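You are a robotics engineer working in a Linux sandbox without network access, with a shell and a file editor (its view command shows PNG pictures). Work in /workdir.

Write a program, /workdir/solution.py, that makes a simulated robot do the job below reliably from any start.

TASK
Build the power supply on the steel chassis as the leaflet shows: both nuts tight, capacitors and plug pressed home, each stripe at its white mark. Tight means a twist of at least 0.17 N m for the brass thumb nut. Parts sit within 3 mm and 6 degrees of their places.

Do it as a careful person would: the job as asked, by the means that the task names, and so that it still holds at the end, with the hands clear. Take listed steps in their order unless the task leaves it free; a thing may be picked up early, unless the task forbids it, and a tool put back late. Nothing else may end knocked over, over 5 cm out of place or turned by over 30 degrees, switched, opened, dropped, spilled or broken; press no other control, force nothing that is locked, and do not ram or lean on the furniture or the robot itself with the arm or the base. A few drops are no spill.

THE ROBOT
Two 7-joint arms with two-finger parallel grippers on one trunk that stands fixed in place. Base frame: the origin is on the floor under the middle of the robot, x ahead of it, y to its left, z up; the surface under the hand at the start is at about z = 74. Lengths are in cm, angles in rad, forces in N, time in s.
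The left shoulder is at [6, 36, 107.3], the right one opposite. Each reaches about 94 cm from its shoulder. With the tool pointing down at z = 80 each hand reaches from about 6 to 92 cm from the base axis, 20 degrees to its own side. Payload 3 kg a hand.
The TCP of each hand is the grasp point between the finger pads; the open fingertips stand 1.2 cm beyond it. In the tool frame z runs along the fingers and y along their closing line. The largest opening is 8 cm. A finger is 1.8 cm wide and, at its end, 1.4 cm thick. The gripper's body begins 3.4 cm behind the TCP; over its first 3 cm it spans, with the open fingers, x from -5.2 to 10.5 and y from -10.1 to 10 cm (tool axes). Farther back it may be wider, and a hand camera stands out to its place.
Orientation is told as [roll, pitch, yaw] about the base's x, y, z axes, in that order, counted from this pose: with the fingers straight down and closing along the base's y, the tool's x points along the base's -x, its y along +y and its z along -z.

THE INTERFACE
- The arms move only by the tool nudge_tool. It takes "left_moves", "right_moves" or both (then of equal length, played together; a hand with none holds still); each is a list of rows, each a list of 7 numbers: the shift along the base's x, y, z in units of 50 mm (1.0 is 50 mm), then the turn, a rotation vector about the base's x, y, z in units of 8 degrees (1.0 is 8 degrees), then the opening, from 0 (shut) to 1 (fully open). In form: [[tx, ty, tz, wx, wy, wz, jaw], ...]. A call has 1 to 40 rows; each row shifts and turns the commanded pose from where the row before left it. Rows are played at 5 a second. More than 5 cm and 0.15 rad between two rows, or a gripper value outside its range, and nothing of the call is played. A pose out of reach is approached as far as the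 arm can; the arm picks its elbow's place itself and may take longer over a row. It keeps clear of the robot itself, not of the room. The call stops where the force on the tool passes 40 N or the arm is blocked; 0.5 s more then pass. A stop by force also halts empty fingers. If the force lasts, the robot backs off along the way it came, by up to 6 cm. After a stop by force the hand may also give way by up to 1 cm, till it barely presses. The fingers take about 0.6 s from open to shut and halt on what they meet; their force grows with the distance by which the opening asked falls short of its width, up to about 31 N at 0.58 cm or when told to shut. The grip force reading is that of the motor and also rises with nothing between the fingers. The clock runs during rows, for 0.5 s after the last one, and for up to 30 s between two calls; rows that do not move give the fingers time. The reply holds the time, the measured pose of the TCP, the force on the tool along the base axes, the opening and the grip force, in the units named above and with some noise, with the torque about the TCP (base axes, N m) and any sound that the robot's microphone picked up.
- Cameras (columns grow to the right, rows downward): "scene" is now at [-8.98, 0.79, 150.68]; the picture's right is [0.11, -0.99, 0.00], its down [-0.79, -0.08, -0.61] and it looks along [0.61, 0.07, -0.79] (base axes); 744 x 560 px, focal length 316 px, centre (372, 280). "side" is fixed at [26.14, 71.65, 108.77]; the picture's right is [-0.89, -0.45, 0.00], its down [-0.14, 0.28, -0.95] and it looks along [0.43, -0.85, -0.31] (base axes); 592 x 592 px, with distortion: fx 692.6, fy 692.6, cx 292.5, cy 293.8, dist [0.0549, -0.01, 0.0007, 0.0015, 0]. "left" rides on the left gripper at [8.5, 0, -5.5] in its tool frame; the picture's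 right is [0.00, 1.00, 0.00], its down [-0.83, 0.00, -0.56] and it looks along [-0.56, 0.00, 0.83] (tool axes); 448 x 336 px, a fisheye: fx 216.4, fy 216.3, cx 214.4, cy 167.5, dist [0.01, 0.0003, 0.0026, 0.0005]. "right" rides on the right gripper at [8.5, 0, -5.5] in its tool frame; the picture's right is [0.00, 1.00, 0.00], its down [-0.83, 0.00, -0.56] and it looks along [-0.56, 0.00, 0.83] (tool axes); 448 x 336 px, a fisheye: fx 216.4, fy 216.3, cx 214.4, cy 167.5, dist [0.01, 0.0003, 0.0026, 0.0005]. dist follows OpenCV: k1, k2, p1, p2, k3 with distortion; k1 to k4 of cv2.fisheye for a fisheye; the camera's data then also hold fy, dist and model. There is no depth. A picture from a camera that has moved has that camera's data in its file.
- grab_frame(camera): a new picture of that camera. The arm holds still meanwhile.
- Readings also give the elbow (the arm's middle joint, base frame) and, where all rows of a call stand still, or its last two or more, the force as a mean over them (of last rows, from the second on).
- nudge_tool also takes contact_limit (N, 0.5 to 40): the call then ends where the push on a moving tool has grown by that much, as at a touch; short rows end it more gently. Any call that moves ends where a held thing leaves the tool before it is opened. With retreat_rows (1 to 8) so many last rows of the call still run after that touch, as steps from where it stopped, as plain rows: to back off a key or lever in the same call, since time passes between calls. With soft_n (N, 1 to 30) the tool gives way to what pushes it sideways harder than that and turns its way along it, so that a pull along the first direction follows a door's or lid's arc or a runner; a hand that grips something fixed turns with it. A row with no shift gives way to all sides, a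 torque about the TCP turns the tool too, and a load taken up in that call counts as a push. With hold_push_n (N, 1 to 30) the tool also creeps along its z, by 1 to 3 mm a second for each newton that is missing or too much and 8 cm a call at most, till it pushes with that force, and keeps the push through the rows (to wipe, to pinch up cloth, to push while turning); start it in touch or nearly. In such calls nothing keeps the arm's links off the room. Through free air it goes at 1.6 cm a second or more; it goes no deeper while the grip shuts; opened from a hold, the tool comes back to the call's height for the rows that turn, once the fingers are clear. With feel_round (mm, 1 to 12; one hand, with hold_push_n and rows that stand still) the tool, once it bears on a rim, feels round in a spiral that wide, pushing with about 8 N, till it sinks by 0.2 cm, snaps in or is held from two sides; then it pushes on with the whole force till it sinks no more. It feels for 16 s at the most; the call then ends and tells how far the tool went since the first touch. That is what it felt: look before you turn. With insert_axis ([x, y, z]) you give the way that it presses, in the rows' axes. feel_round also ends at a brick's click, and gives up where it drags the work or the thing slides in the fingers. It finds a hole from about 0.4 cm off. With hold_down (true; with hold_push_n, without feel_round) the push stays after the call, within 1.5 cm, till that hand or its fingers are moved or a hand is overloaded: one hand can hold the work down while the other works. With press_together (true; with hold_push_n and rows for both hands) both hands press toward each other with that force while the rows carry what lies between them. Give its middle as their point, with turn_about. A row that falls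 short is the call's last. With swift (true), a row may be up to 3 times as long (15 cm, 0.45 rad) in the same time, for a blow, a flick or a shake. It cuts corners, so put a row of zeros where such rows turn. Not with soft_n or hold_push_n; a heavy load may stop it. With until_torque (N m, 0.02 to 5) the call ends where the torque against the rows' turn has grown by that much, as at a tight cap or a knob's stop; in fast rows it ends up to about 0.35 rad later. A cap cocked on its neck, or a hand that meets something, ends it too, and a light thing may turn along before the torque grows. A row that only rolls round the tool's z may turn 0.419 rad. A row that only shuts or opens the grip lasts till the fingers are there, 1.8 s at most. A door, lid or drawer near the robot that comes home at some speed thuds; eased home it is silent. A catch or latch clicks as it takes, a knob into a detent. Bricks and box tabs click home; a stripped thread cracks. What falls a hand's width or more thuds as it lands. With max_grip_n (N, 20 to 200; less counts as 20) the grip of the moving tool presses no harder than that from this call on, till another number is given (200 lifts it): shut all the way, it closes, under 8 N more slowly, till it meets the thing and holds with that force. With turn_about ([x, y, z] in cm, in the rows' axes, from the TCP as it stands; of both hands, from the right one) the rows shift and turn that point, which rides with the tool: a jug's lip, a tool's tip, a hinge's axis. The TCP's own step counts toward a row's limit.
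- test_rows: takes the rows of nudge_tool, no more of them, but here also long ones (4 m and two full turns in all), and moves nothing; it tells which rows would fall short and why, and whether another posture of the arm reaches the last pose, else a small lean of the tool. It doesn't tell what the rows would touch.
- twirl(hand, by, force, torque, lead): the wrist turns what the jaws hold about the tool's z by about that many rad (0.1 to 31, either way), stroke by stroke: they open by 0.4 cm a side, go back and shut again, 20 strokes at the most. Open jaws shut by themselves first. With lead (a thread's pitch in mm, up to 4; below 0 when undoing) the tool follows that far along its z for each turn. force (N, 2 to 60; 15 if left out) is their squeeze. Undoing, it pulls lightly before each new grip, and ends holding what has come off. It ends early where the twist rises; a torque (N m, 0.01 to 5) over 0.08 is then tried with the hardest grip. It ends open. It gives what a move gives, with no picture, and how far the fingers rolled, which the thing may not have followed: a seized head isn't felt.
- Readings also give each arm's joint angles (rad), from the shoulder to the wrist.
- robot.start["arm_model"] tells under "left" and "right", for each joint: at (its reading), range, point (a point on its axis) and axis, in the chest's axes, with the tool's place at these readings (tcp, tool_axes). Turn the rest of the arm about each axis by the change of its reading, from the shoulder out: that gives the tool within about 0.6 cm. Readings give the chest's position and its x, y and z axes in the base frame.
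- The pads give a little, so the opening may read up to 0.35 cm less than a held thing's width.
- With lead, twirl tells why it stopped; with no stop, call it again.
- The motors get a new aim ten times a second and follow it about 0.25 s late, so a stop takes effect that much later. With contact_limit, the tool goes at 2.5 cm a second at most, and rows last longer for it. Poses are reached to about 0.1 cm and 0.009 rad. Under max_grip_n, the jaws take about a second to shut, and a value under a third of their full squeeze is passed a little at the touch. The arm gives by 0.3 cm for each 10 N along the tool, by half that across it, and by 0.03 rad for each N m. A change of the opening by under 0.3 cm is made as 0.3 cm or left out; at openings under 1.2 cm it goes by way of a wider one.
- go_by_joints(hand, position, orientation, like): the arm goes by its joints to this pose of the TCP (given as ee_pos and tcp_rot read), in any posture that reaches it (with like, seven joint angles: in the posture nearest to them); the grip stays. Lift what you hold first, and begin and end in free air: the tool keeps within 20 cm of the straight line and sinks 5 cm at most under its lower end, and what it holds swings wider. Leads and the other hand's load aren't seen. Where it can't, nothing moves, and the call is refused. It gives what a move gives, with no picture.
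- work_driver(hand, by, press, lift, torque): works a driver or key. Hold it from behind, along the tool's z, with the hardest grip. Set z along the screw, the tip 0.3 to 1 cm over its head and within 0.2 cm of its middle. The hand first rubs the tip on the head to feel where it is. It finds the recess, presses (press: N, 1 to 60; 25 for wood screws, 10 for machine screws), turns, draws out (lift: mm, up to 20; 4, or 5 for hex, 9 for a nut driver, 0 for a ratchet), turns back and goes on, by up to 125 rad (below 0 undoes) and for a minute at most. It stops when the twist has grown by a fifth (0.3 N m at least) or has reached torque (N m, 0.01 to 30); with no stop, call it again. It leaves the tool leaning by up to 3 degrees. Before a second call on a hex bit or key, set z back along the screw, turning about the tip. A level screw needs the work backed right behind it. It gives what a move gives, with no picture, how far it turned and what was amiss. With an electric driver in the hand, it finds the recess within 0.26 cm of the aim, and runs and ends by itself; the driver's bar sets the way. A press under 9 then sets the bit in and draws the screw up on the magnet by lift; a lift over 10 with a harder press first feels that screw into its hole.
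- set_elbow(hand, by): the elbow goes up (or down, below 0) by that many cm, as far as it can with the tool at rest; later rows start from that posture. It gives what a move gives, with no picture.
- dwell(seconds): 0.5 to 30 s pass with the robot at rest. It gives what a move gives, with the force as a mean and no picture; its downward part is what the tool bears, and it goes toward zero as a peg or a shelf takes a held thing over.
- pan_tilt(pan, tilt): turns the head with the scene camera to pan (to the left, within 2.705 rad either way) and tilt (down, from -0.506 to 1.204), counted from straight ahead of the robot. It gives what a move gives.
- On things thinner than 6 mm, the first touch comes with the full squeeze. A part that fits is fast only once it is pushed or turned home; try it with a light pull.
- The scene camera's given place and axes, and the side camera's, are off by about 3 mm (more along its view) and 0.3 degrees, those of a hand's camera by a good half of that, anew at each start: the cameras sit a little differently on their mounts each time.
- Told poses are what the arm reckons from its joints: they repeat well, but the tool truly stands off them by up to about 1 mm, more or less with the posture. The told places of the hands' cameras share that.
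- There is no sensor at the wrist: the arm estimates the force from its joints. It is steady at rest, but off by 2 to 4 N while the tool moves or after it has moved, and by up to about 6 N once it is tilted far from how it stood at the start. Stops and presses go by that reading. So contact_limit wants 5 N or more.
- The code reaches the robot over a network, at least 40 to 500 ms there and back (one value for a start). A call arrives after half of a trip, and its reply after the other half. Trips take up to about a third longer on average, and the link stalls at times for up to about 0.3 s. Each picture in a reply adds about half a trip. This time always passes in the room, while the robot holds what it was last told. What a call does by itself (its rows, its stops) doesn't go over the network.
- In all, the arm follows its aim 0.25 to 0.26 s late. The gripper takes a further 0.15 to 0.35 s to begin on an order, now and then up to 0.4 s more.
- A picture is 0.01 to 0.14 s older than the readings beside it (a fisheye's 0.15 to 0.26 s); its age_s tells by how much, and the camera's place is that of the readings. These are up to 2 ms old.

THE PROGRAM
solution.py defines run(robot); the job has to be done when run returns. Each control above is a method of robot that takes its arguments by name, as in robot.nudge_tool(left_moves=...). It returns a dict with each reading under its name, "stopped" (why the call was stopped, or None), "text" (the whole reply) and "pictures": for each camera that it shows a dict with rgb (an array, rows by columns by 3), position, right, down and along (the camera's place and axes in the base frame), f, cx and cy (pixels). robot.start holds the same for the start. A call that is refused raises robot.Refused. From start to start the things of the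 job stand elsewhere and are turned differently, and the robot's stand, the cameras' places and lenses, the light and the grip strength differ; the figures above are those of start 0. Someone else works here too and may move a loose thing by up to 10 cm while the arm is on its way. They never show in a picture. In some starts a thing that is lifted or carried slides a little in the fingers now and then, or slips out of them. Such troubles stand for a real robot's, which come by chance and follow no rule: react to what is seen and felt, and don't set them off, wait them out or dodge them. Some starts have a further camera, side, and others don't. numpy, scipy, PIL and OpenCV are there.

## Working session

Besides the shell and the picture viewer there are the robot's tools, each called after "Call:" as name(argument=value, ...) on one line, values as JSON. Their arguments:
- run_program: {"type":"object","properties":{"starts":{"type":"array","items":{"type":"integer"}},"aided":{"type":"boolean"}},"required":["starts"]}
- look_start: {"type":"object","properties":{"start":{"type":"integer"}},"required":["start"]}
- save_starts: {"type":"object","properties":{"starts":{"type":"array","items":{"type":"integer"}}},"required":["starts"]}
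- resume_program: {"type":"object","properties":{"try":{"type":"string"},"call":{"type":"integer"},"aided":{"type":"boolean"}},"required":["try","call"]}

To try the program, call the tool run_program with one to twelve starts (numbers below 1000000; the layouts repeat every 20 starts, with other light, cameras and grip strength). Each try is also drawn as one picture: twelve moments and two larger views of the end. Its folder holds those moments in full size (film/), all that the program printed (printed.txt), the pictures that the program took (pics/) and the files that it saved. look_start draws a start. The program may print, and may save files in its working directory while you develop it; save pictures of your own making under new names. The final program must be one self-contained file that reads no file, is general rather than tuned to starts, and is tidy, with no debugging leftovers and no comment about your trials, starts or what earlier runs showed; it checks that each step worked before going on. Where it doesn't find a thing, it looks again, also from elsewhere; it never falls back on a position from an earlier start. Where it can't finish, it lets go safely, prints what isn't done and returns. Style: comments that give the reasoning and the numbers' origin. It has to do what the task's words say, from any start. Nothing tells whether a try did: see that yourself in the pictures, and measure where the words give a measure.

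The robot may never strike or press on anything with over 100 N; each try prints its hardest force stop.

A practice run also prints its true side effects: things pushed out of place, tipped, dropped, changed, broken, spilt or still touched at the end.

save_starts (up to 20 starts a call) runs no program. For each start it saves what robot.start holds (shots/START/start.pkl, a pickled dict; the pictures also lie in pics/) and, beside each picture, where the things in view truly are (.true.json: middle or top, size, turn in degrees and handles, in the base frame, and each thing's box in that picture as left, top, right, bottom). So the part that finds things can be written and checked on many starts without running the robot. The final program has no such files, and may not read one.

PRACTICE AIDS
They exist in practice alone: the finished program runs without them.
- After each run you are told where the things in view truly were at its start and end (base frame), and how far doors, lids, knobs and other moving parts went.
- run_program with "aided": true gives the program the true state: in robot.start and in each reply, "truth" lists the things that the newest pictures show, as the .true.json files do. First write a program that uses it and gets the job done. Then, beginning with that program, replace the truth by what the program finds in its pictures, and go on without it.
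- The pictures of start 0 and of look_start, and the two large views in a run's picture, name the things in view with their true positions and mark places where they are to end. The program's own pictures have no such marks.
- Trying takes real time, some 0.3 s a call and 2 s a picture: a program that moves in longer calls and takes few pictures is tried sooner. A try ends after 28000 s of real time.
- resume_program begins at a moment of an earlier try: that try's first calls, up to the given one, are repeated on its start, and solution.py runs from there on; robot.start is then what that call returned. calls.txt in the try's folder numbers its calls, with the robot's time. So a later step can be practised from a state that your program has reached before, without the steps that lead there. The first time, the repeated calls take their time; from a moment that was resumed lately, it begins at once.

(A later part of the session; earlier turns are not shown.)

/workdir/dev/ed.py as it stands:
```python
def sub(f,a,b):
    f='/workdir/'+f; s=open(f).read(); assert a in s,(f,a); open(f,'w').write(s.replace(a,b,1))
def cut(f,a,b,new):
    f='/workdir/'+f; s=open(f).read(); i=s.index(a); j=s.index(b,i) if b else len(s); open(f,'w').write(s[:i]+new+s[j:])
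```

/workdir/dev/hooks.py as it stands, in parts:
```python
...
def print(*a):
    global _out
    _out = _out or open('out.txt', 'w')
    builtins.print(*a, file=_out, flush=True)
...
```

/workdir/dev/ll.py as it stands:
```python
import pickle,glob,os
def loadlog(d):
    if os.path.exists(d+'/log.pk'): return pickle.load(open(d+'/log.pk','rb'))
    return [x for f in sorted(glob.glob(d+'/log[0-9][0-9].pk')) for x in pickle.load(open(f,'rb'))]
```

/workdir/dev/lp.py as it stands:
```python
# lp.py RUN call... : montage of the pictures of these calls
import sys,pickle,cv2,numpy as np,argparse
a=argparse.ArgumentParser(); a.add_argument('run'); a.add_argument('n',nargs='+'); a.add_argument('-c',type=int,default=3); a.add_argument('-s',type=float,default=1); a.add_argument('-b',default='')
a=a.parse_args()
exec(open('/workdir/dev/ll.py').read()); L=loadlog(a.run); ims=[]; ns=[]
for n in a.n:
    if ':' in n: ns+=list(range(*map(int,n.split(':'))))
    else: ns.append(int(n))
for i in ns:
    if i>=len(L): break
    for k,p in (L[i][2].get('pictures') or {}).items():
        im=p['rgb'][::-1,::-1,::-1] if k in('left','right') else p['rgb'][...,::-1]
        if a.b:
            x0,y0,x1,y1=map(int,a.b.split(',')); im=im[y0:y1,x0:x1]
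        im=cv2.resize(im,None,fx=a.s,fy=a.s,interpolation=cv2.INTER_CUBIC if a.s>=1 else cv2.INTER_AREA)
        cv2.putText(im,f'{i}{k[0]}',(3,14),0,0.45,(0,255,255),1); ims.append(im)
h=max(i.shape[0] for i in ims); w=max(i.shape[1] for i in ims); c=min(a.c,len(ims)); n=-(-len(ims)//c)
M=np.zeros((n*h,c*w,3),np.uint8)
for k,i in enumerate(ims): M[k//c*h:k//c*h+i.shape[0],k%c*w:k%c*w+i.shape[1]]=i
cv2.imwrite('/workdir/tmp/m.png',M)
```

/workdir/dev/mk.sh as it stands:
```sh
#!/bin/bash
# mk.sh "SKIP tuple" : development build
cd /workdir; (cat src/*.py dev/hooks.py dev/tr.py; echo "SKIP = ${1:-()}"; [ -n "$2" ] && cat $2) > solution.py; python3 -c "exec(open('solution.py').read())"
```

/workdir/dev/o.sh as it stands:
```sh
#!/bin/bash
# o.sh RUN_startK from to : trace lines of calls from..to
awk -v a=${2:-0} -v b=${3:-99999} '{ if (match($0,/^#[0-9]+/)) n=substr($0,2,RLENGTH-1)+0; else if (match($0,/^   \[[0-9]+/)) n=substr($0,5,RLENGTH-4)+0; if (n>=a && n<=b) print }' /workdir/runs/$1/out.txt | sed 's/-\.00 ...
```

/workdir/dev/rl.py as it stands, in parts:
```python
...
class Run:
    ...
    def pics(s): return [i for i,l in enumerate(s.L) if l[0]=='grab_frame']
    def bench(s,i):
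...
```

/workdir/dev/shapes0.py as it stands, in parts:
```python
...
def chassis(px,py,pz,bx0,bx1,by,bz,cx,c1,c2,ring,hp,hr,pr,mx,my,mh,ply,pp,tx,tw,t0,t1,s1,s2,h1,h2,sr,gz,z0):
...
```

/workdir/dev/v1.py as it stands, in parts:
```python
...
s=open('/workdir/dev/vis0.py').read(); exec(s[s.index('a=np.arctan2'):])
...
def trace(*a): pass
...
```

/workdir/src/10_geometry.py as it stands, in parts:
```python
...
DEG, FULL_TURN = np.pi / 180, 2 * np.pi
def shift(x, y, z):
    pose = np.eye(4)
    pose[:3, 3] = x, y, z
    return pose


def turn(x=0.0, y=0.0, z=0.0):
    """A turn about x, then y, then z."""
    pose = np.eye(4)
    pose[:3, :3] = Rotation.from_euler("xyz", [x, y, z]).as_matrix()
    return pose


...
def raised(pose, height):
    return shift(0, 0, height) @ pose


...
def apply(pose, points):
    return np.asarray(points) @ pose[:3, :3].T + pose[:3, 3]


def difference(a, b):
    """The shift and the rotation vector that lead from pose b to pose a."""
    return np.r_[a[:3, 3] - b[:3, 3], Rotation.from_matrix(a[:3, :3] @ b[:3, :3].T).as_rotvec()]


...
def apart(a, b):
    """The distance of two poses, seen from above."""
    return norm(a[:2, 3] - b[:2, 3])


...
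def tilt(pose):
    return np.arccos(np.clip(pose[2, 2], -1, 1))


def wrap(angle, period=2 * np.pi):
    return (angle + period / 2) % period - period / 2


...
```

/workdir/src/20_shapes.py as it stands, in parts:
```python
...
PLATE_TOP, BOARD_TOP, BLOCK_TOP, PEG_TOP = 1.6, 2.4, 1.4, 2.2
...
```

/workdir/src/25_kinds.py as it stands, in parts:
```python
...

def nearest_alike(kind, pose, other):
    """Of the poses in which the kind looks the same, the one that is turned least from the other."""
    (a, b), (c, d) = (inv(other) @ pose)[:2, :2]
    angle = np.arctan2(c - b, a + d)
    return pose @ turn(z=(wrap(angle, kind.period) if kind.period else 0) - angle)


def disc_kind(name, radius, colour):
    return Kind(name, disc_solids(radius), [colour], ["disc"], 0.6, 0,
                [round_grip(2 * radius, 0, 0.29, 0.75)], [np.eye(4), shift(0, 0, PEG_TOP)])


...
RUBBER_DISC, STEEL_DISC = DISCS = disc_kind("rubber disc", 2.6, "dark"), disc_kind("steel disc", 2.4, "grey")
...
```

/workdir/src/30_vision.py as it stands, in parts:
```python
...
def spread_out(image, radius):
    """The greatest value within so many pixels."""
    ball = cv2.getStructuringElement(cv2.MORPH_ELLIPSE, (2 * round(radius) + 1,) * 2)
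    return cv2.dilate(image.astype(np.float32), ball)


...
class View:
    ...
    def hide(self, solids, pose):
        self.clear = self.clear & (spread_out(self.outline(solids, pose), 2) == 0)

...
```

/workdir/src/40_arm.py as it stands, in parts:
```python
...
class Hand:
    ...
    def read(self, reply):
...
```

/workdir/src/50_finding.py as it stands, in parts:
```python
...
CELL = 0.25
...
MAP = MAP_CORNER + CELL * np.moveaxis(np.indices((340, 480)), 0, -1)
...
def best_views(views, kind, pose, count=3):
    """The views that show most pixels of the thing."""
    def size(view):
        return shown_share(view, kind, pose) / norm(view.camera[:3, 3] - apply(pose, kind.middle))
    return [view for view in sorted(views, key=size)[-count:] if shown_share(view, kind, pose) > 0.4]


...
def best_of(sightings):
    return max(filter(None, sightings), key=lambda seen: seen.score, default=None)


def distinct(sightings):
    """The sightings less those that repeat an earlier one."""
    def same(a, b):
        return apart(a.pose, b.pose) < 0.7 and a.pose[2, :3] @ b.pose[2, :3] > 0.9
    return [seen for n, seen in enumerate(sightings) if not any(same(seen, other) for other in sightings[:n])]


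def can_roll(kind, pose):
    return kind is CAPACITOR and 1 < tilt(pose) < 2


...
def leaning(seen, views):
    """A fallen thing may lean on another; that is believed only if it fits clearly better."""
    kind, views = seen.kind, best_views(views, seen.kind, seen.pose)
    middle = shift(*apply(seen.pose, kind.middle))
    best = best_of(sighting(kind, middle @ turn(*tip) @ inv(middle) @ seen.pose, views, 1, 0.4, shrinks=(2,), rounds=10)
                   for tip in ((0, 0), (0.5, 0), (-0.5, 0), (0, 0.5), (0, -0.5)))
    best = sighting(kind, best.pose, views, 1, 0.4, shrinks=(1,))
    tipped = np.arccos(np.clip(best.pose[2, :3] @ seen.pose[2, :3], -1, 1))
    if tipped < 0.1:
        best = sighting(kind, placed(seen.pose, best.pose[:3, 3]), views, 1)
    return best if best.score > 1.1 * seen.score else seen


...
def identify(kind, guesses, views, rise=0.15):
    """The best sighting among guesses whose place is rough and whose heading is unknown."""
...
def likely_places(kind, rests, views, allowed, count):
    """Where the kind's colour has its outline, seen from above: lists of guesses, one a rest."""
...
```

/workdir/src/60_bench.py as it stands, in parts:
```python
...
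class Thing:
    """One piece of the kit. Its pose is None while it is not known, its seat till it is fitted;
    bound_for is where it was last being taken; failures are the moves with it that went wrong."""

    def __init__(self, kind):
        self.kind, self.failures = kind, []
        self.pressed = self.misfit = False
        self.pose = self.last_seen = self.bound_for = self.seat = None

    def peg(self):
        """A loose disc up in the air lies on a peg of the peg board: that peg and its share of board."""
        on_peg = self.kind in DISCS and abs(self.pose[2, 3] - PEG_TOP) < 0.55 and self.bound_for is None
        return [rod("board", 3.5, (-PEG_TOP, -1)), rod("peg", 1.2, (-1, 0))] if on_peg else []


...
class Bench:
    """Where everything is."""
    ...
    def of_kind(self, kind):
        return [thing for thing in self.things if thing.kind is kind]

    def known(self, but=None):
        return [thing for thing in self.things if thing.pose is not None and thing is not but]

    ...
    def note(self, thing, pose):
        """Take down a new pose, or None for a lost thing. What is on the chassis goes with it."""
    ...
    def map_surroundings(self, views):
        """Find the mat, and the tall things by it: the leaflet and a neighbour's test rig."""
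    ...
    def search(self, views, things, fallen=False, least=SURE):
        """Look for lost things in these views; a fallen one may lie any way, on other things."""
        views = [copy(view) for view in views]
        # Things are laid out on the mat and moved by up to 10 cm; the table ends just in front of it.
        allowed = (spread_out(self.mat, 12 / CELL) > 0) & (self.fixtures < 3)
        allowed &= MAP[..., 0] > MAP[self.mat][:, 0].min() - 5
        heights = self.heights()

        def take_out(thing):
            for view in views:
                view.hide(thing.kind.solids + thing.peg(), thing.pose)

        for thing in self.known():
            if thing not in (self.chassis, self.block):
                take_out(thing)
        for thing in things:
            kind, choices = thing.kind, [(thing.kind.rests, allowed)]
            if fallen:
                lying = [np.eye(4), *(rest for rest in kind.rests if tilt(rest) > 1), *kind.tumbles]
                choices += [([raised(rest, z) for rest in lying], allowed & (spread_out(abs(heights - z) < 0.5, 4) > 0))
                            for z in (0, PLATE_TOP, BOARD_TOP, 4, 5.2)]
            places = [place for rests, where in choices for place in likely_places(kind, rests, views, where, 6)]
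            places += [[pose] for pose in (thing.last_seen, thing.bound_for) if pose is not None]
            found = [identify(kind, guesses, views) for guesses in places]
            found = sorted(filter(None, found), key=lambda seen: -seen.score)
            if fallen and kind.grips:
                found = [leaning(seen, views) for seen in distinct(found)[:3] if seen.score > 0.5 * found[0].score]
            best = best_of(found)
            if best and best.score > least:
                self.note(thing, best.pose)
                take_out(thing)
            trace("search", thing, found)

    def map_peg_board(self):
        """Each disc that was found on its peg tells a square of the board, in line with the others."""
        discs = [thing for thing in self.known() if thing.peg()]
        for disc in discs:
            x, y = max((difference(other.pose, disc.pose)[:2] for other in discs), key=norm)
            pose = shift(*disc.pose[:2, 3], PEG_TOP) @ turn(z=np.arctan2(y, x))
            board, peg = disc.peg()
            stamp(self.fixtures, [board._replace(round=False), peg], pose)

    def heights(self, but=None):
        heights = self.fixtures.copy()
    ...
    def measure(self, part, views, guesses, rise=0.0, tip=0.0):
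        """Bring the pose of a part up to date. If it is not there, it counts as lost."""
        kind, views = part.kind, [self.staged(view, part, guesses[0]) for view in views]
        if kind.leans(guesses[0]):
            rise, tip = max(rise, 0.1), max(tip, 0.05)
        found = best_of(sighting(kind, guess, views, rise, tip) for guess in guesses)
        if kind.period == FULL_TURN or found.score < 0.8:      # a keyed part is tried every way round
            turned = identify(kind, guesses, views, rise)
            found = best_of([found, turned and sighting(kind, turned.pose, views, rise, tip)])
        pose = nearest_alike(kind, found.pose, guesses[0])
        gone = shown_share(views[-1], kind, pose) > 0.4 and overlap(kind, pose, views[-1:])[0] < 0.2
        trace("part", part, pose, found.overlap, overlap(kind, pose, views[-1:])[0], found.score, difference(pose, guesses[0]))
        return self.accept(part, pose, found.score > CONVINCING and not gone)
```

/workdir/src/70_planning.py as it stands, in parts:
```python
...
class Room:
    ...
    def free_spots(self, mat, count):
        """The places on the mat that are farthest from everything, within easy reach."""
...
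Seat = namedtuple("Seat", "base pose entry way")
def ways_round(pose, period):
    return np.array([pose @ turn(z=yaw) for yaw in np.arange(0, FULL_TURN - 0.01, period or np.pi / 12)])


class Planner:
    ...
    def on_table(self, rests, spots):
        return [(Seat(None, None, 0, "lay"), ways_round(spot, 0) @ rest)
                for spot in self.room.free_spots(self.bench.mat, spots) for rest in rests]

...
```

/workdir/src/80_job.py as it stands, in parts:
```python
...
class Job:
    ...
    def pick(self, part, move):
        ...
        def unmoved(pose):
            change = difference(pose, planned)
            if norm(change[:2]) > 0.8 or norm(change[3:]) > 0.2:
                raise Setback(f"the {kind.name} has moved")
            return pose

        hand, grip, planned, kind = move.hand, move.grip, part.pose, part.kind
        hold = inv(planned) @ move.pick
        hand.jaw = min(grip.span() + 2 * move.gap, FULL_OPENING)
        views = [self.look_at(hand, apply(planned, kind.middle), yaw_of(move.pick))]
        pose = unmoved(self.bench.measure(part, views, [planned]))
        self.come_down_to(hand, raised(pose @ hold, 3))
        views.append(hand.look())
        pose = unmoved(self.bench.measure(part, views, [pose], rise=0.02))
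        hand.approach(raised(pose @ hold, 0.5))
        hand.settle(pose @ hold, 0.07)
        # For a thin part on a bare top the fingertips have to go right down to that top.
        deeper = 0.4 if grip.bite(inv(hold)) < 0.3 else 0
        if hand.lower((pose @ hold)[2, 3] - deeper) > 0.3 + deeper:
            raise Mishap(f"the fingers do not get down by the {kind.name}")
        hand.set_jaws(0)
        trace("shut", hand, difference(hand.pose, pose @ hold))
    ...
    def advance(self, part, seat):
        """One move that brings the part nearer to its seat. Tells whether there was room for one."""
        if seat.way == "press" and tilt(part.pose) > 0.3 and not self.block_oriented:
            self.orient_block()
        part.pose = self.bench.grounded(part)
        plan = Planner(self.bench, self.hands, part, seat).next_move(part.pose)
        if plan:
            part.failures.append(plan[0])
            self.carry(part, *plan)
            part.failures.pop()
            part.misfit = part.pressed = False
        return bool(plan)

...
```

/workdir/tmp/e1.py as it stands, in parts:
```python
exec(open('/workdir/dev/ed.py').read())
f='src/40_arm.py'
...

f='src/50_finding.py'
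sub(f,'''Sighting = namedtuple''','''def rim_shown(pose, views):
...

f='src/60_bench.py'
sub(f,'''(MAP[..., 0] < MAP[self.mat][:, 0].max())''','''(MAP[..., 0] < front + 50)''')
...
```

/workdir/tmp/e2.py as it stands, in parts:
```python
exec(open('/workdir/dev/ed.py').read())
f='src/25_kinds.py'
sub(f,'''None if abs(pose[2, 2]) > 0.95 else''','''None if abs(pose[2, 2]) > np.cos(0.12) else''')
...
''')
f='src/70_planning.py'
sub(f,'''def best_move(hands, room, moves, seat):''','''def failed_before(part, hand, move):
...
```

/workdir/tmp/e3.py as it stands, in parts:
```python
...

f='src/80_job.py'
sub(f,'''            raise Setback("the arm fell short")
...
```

```bash
cd /workdir; cp -r src old/src_c7; python3 - <<'E'
exec(open('dev/ed.py').read())
# A: roll of a lying capacitor does not matter to its grip
cut('src/25_kinds.py','def nearest_alike(','def disc_kind','''def nearest_alike(pose, other, period):
    """Of the poses that differ by whole periods about their z, the one that is turned least from the other."""
    (a, b), (c, d) = (inv(other) @ pose)[:2, :2]
    angle = np.arctan2(c - b, a + d)
    return pose @ turn(z=(wrap(angle, period) if period else 0) - angle)


''')
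sub('src/60_bench.py','nearest_alike(kind, found.pose, guesses[0])','nearest_alike(found.pose, guesses[0], kind.period)')
sub('src/80_job.py','''            change = difference(pose, planned)
            if norm(change[:2]) > 0.8 or''','''            if can_roll(kind, pose):    # the stripe may be underneath, and does not matter yet
                pose = nearest_alike(pose, planned, 0)
            change = difference(pose, planned)
            if norm(change[:2]) > 0.8 or''')
sub('src/80_job.py','self.bench.measure(part, views, [pose], rise=0.02)','self.bench.measure(part, views, [part.pose], rise=0.02)')
# B: no second lay on one spot
sub('src/60_bench.py','''    bound_for is where it was last being taken; failures are the moves with it that went wrong."""''','''    bound_for is where it was last being taken, stopovers where it has been laid on the way;
    failures are the moves with it that went wrong."""''')
sub('src/60_bench.py','self.kind, self.failures = kind, []','self.kind, self.failures, self.stopovers = kind, [], []')
sub('src/70_planning.py','''        return [(Seat(None, None, 0, "lay"), ways_round(spot, 0) @ rest)
                for spot in self.room.free_spots(self.bench.mat, spots) for rest in rests]''','''        """Free spots; one to which the part has been brought in vain comes last."""
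        spots = sorted(self.room.free_spots(self.bench.mat, spots),
                       key=lambda spot: sum(apart(spot, pose) < 4 for pose in self.part.stopovers))
        return [(Seat(None, None, 0, "lay"), ways_round(spot, 0) @ rest) for spot in spots for rest in rests]''')
sub('src/80_job.py','''            part.failures.pop()
''','''            part.failures.pop()
            part.stopovers.append(part.pose)
''')
# D: search where it was, or was bound for, in the whole views
cut('src/60_bench.py','        views = [copy(view) for view in views]\n','    def map_peg_board','''        # Things are laid out on the mat and moved by up to 10 cm; the table ends just in front of it.
        allowed = (spread_out(self.mat, 12 / CELL) > 0) & (self.fixtures < 3)
        allowed &= MAP[..., 0] > MAP[self.mat][:, 0].min() - 5
        heights, unexplained = self.heights(), [copy(view) for view in views]

        def take_out(thing):
            for view in unexplained:
                view.hide(thing.kind.solids + thing.peg(), thing.pose)

        def staged(thing, pose):
            return [self.staged(view, thing, pose) for view in best_views(views, thing.kind, pose)]

        def is_new(seen):
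            return seen and all(norm(difference(seen.pose, twin.pose)[:3]) > 1.2
                                for twin in self.known() if twin.kind is seen.kind)

        for thing in self.known():
            if thing not in (self.chassis, self.block):
                take_out(thing)
        for thing in things:
            kind, choices = thing.kind, [(thing.kind.rests, allowed)]
            if fallen:
                lying = [np.eye(4), *(rest for rest in kind.rests if tilt(rest) > 1), *kind.tumbles]
                choices += [([raised(rest, z) for rest in lying], allowed & (spread_out(abs(heights - z) < 0.5, 4) > 0))
                            for z in (0, PLATE_TOP, BOARD_TOP, 4, 5.2)]
            found = [identify(kind, guesses, unexplained) for rests, where in choices
                     for guesses in likely_places(kind, rests, unexplained, where, 6)]
            found += [identify(kind, [pose], staged(thing, pose))
                      for pose in (thing.last_seen, thing.bound_for) if pose is not None]
            found = sorted(filter(is_new, found), key=lambda seen: -seen.score)
            if fallen and kind.grips:
                found = [leaning(seen, staged(thing, seen.pose))
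                         for seen in distinct(found)[:3] if seen.score > 0.5 * found[0].score]
            best = best_of(filter(is_new, found))
            if best and best.score > least:
                self.note(thing, best.pose)
                take_out(thing)
            trace("search", thing, found)

''')
sub('src/50_finding.py','''    kind, views = seen.kind, best_views(views, seen.kind, seen.pose)
    middle = shift(*apply(seen.pose, kind.middle))''','''    kind, middle = seen.kind, shift(*apply(seen.pose, seen.kind.middle))''')
E
grep -n "nearest_alike" -r src tmp/*.py dev/*.py | cut -c1-120; cat dev/v1.py | head -30; cat tmp/f2.py
```

```text
src/80_job.py:172:                pose = nearest_alike(pose, planned, 0)
src/60_bench.py:186:        pose = nearest_alike(found.pose, guesses[0], kind.period)
src/25_kinds.py:85:def nearest_alike(pose, other, period):
tmp/e2.py:23:cut(f,'    def measure(self','        pose = nearest_alike','''    def measure(self, part, views, guesses, 
import sys,glob,time,pickle,os,json
os.environ['OMP_NUM_THREADS']='1'; os.environ['OPENBLAS_NUM_THREADS']='1'
sys.path.insert(0,'/workdir/dev')
from ortho import load,truth,tile
for f in sorted(glob.glob('/workdir/src/*.py')): exec(compile(open(f).read(),f,'exec'))
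np.set_printoptions(precision=3,suppress=True,linewidth=200)
s=open('/workdir/dev/vis0.py').read(); exec(s[s.index('a=np.arctan2'):])
def tpose(t):
    n=t['name']; c=np.array(t['centre']); y=t['yaw']*DEG
    if n=='blue capacitor': return shift(*c)@(turn(z=y+np.pi/2)@turn(x=-np.pi/2)@turn(z=np.pi/2) if t['tilt']>45 else turn(z=y+np.pi))@shift(0,0,-1.8)
    if n=='orange terminal plug': return shift(*c)@turn(z=y)@turn(x=t['tilt']*DEG)@turn(z=np.pi)@shift(0,0,-.55)
    return shift(*c[:2],t['foot_top_z'][0])@turn(z=y)
SOL={'steel chassis':chassis_solids(),'rubber disc':disc_solids(2.6),'steel disc':disc_solids(2.4),'ring transformer':transformer_solids(),'finned heat sink':sink_solids(),'square rectifier':rectifier_solids(),'brass thumb nut':nut_solids(),'blue capacitor':capacitor_solids(),'orange terminal plug':plug_solids(),'capacitor block':block_solids()}
KN={'steel chassis':CHASSIS,'capacitor block':BLOCK,'rubber disc':RUBBER_DISC,'steel disc':STEEL_DISC,'ring transformer':TRANSFORMER,'finned heat sink':SINK,'square rectifier':RECTIFIER,'brass thumb nut':NUT,'blue capacitor':CAPACITOR,'orange terminal plug':PLUG}
PAL={'grey':(190,190,190),'mat':(120,110,60),'green':(0,200,0),'blue':(255,0,0),'orange':(0,90,255),'brass':(0,255,255),'wood':(120,160,220),'dark':(0,0,0)}
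def classes(v):
    im=np.zeros((336,448,3),np.uint8)
    for n,c in PAL.items(): im[v.colours[n]]=c
    im[~v.clear]=(90,0,90); return im[::-1,::-1].copy()
def pic(v): return v.rgb[::-1,::-1,::-1].astype(np.uint8).copy()
def trace(*a): pass
_tp=tpose
def tpose(t): return raised(_tp(t),-74)@shift(8*(t['name']=='steel chassis'),0,0)
def oldview(f):
    r,p=load(f); return r,View(p,None,raised(toolof(r),-74),inv(toolof(r))@told_camera(p),r['width'])
def err(K,pose,T):
    n=[k for k,v in KN.items() if v is K][0]
    tt=min((t for t in T if t['name']==n),key=lambda t:apart(tpose(t),pose),default=None)
    if tt is None: return 99,0
    d=difference(pose,tpose(tt))
exec(open('/workdir/dev/rl.py').read())
def trace(w,thing,found):
    f=sorted(filter(None,found),key=lambda s:-s.score); e=[err(s.kind,s.pose,T) for s in f]
    print(thing.kind.name[:6],(f'{f[0].score:.2f}/{max([s.score for s,x in zip(f,e) if x[0]>1.5],default=0):.2f}'+(f' BAD e{e[0][0]:.1f} a{e[0][1]:.0f}' if e[0][0]>.7 or e[0][1]>3 else '')) if f else 'NONE',end=' | ')
for k in sys.argv[1:]:
    R=Run('runs/'+k); st=R.L[0][2]; R.table={'left':74,'right':74}
    for side in R.table: R.mount[side]=inv(R.tool(st,side,0))@told_camera(st['pictures'][side])
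    n=int(re.search(r'#(\d+) search',open(R.d+'/out.txt').read())[1]); ids=[i for i in R.pics() if i<=n]
    views=[R.view(i) for i in ids]; T=sum((R.L[i][2]['truth'] for i in ids),[])
    t0=time.time(); b=Bench(); b.map_surroundings(views); b.search(views); print(k,round(time.time()-t0,1))
```

```bash
cd /workdir; W=170 dev/o.sh 020_start66 240 300 | grep -v 'base \|shut\|touch' | head -20; cat > tmp/g1.py <<'E'
exec(open('/workdir/dev/rl.py').read())
R=Run('/workdir/runs/020_start66')
def trace(w,*a):
    if w=='search': print(a[0].kind.name,[(s.pose[:3,3].round(1),round(tilt(s.pose)/DEG),round(s.score,2)) for s in a[1][:3]])
n=int(re.search(r'#(\d+) search',open(R.d+'/out.txt').read())[1])
sv=[R.view(i) for i in R.pics() if i<=n]
b=Bench(); t0=time.time(); b.map_surroundings(sv); b.search(sv,b.things); print(time.time()-t0)
b2=R.bench(270); b2.mat,b2.fixtures=b.mat,b.fixtures
d=min(b2.of_kind(RUBBER_DISC),key=lambda t:norm(t.pose[:2,3]-[52.9,23.7])); d.pose=None; d.bound_for=b2.chassis.pose@shift(-15.4,0,4.9)
ids=[i for i in R.pics() if 256<i<272]; print(ids); t0=time.time()
b2.search([R.view(i) for i in ids],[d],fallen=True); print(time.time()-t0)
E
python3 tmp/g1.py; python3 dev/lp.py runs/020_start66 256:272 -c 3
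```

```text
#245 part rubber [54.33 27.65 2.35] err[.03 .05 .05] 0.93 0.93 1.24 [-.02 .01 0 0 0 0]
#249 part rubber [54.32 27.65 2.36] err[.02 .05 .06] 0.93 0.94 1.27 [-.01 0 .01 0 0 0]
#254 grip rubber [54.30 27.64 2.36] err[0 .04 -.04]
#256 DROP rubber disc
Setback: the rubber disc slipped out.
#269 search rubber disc [52.88 23.63 .94] err[-.02 -.07 -.06] t19 tilt 19 [1.29]
#269 search steel disc [61.34 27.33 2.39] err[.04 .03 .09] tilt 0 [1.34]
Setback: there is no room to grip the rubber disc.
#280 search rubber disc [52.90 23.65 .92] err[0 -.05 -.08] t19 tilt 19 [1.29]
Setback: there is no room to grip the rubber disc.
#291 search rubber disc [52.91 23.64 .91] err[.01 -.06 -.09] t19 tilt 19 [1.30]
Setback: there is no room to grip the rubber disc.
chassis [(array([64.3, 10.5, -0.2]), 0, np.float64(1.09))]
transformer [(array([52. , -2.1, -0.1]), 0, np.float64(1.33))]
capacitor [(array([ 60.7, -20.1,   1.4]), 0, np.float64(1.52)), (array([ 54.6, -20. ,   1.4]), 0, np.float64(1.44)), (array([ 53.7, -34.5,   0.9]), 0, np.float64(0.22))]
capacitor [(array([ 54.6, -20. ,   1.4]), 0, np.float64(1.48)), (array([ 53.7, -34.5,   0.9]), 0, np.float64(0.22))]
plug [(array([ 50.1, -10. ,   0.7]), 90, np.float64(1.4))]
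rubber disc [(array([54.4, 27.6,  2.1]), 0, np.float64(1.2)), (array([47.4, 28. ,  2. ]), 0, np.float64(1.19)), (array([62.8, -8. , -0.1]), 0, np.float64(0.24))]
rubber disc [(array([47.4, 28. ,  2. ]), 0, np.float64(1.18)), (array([62.8, -8. , -0.1]), 0, np.float64(0.24)), (array([ 29.3, -33.9,  -0.2]), 0, np.float64(0.01))]
steel disc [(array([61.3, 27.3,  2.3]), 0, np.float64(1.35)), (array([88.1, 35.5,  2.3]), 0, np.float64(0.15)), (array([36.3, 37.4, -0. ]), 0, np.float64(0.14))]
wooden block [(array([ 54.6, -19.9,  -0.2]), 0, np.float64(1.01))]
heat sink [(array([62.8, -8.3, -0.1]), 0, np.float64(1.08)), (array([ 29. , -13.4,  -0.2]), 0, np.float64(-0.08)), (array([ 28.8, -31.5,  -0. ]), 0, np.float64(-0.13))]
thumb nut [(array([39.7, -0.6, -0.1]), 0, np.float64(1.34)), (array([35.2, -5.8, -0.1]), 0, np.float64(1.34))]
thumb nut [(array([35.2, -5.8, -0.1]), 0, np.float64(1.34))]
rectifier [(array([ 34.7, -19.7,  -0.2]), 0, np.float64(1.0)), (array([ 28.8, -30.8,   0.1]), 0, np.float64(0.3)), (array([ 28.9, -13. ,  -0. ]), 0, np.float64(0.26))]
25.41228675842285
[263, 266, 269]
rubber disc [(array([52.9, 23.7,  0.8]), 19, np.float64(1.28))]
2.169619083404541
```

View /workdir/tmp/m.png

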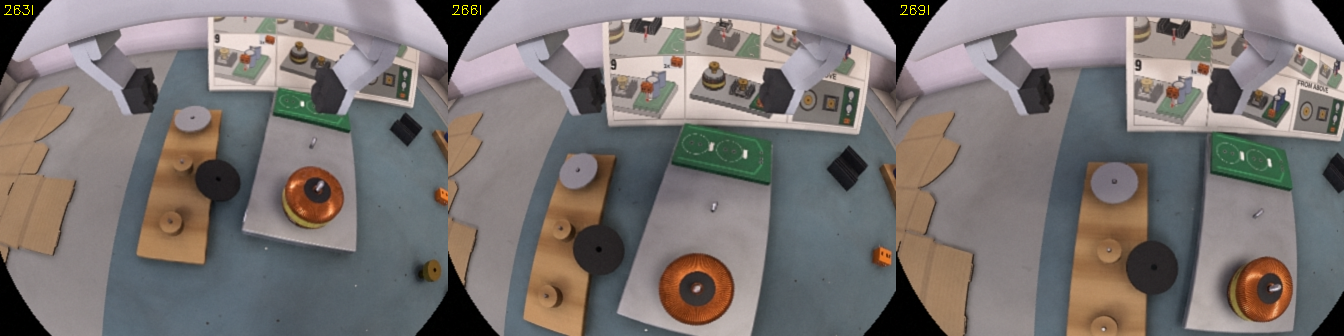

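```bash
cd /workdir; dev/mk.sh; tail -3 solution.py
```

```text
        import traceback; print(traceback.format_exc()); raise
    finally: SPY.save(); print('END', SPY.n, SPY.pics, SPY.last['time'], time.process_time())
SKIP = ()
```

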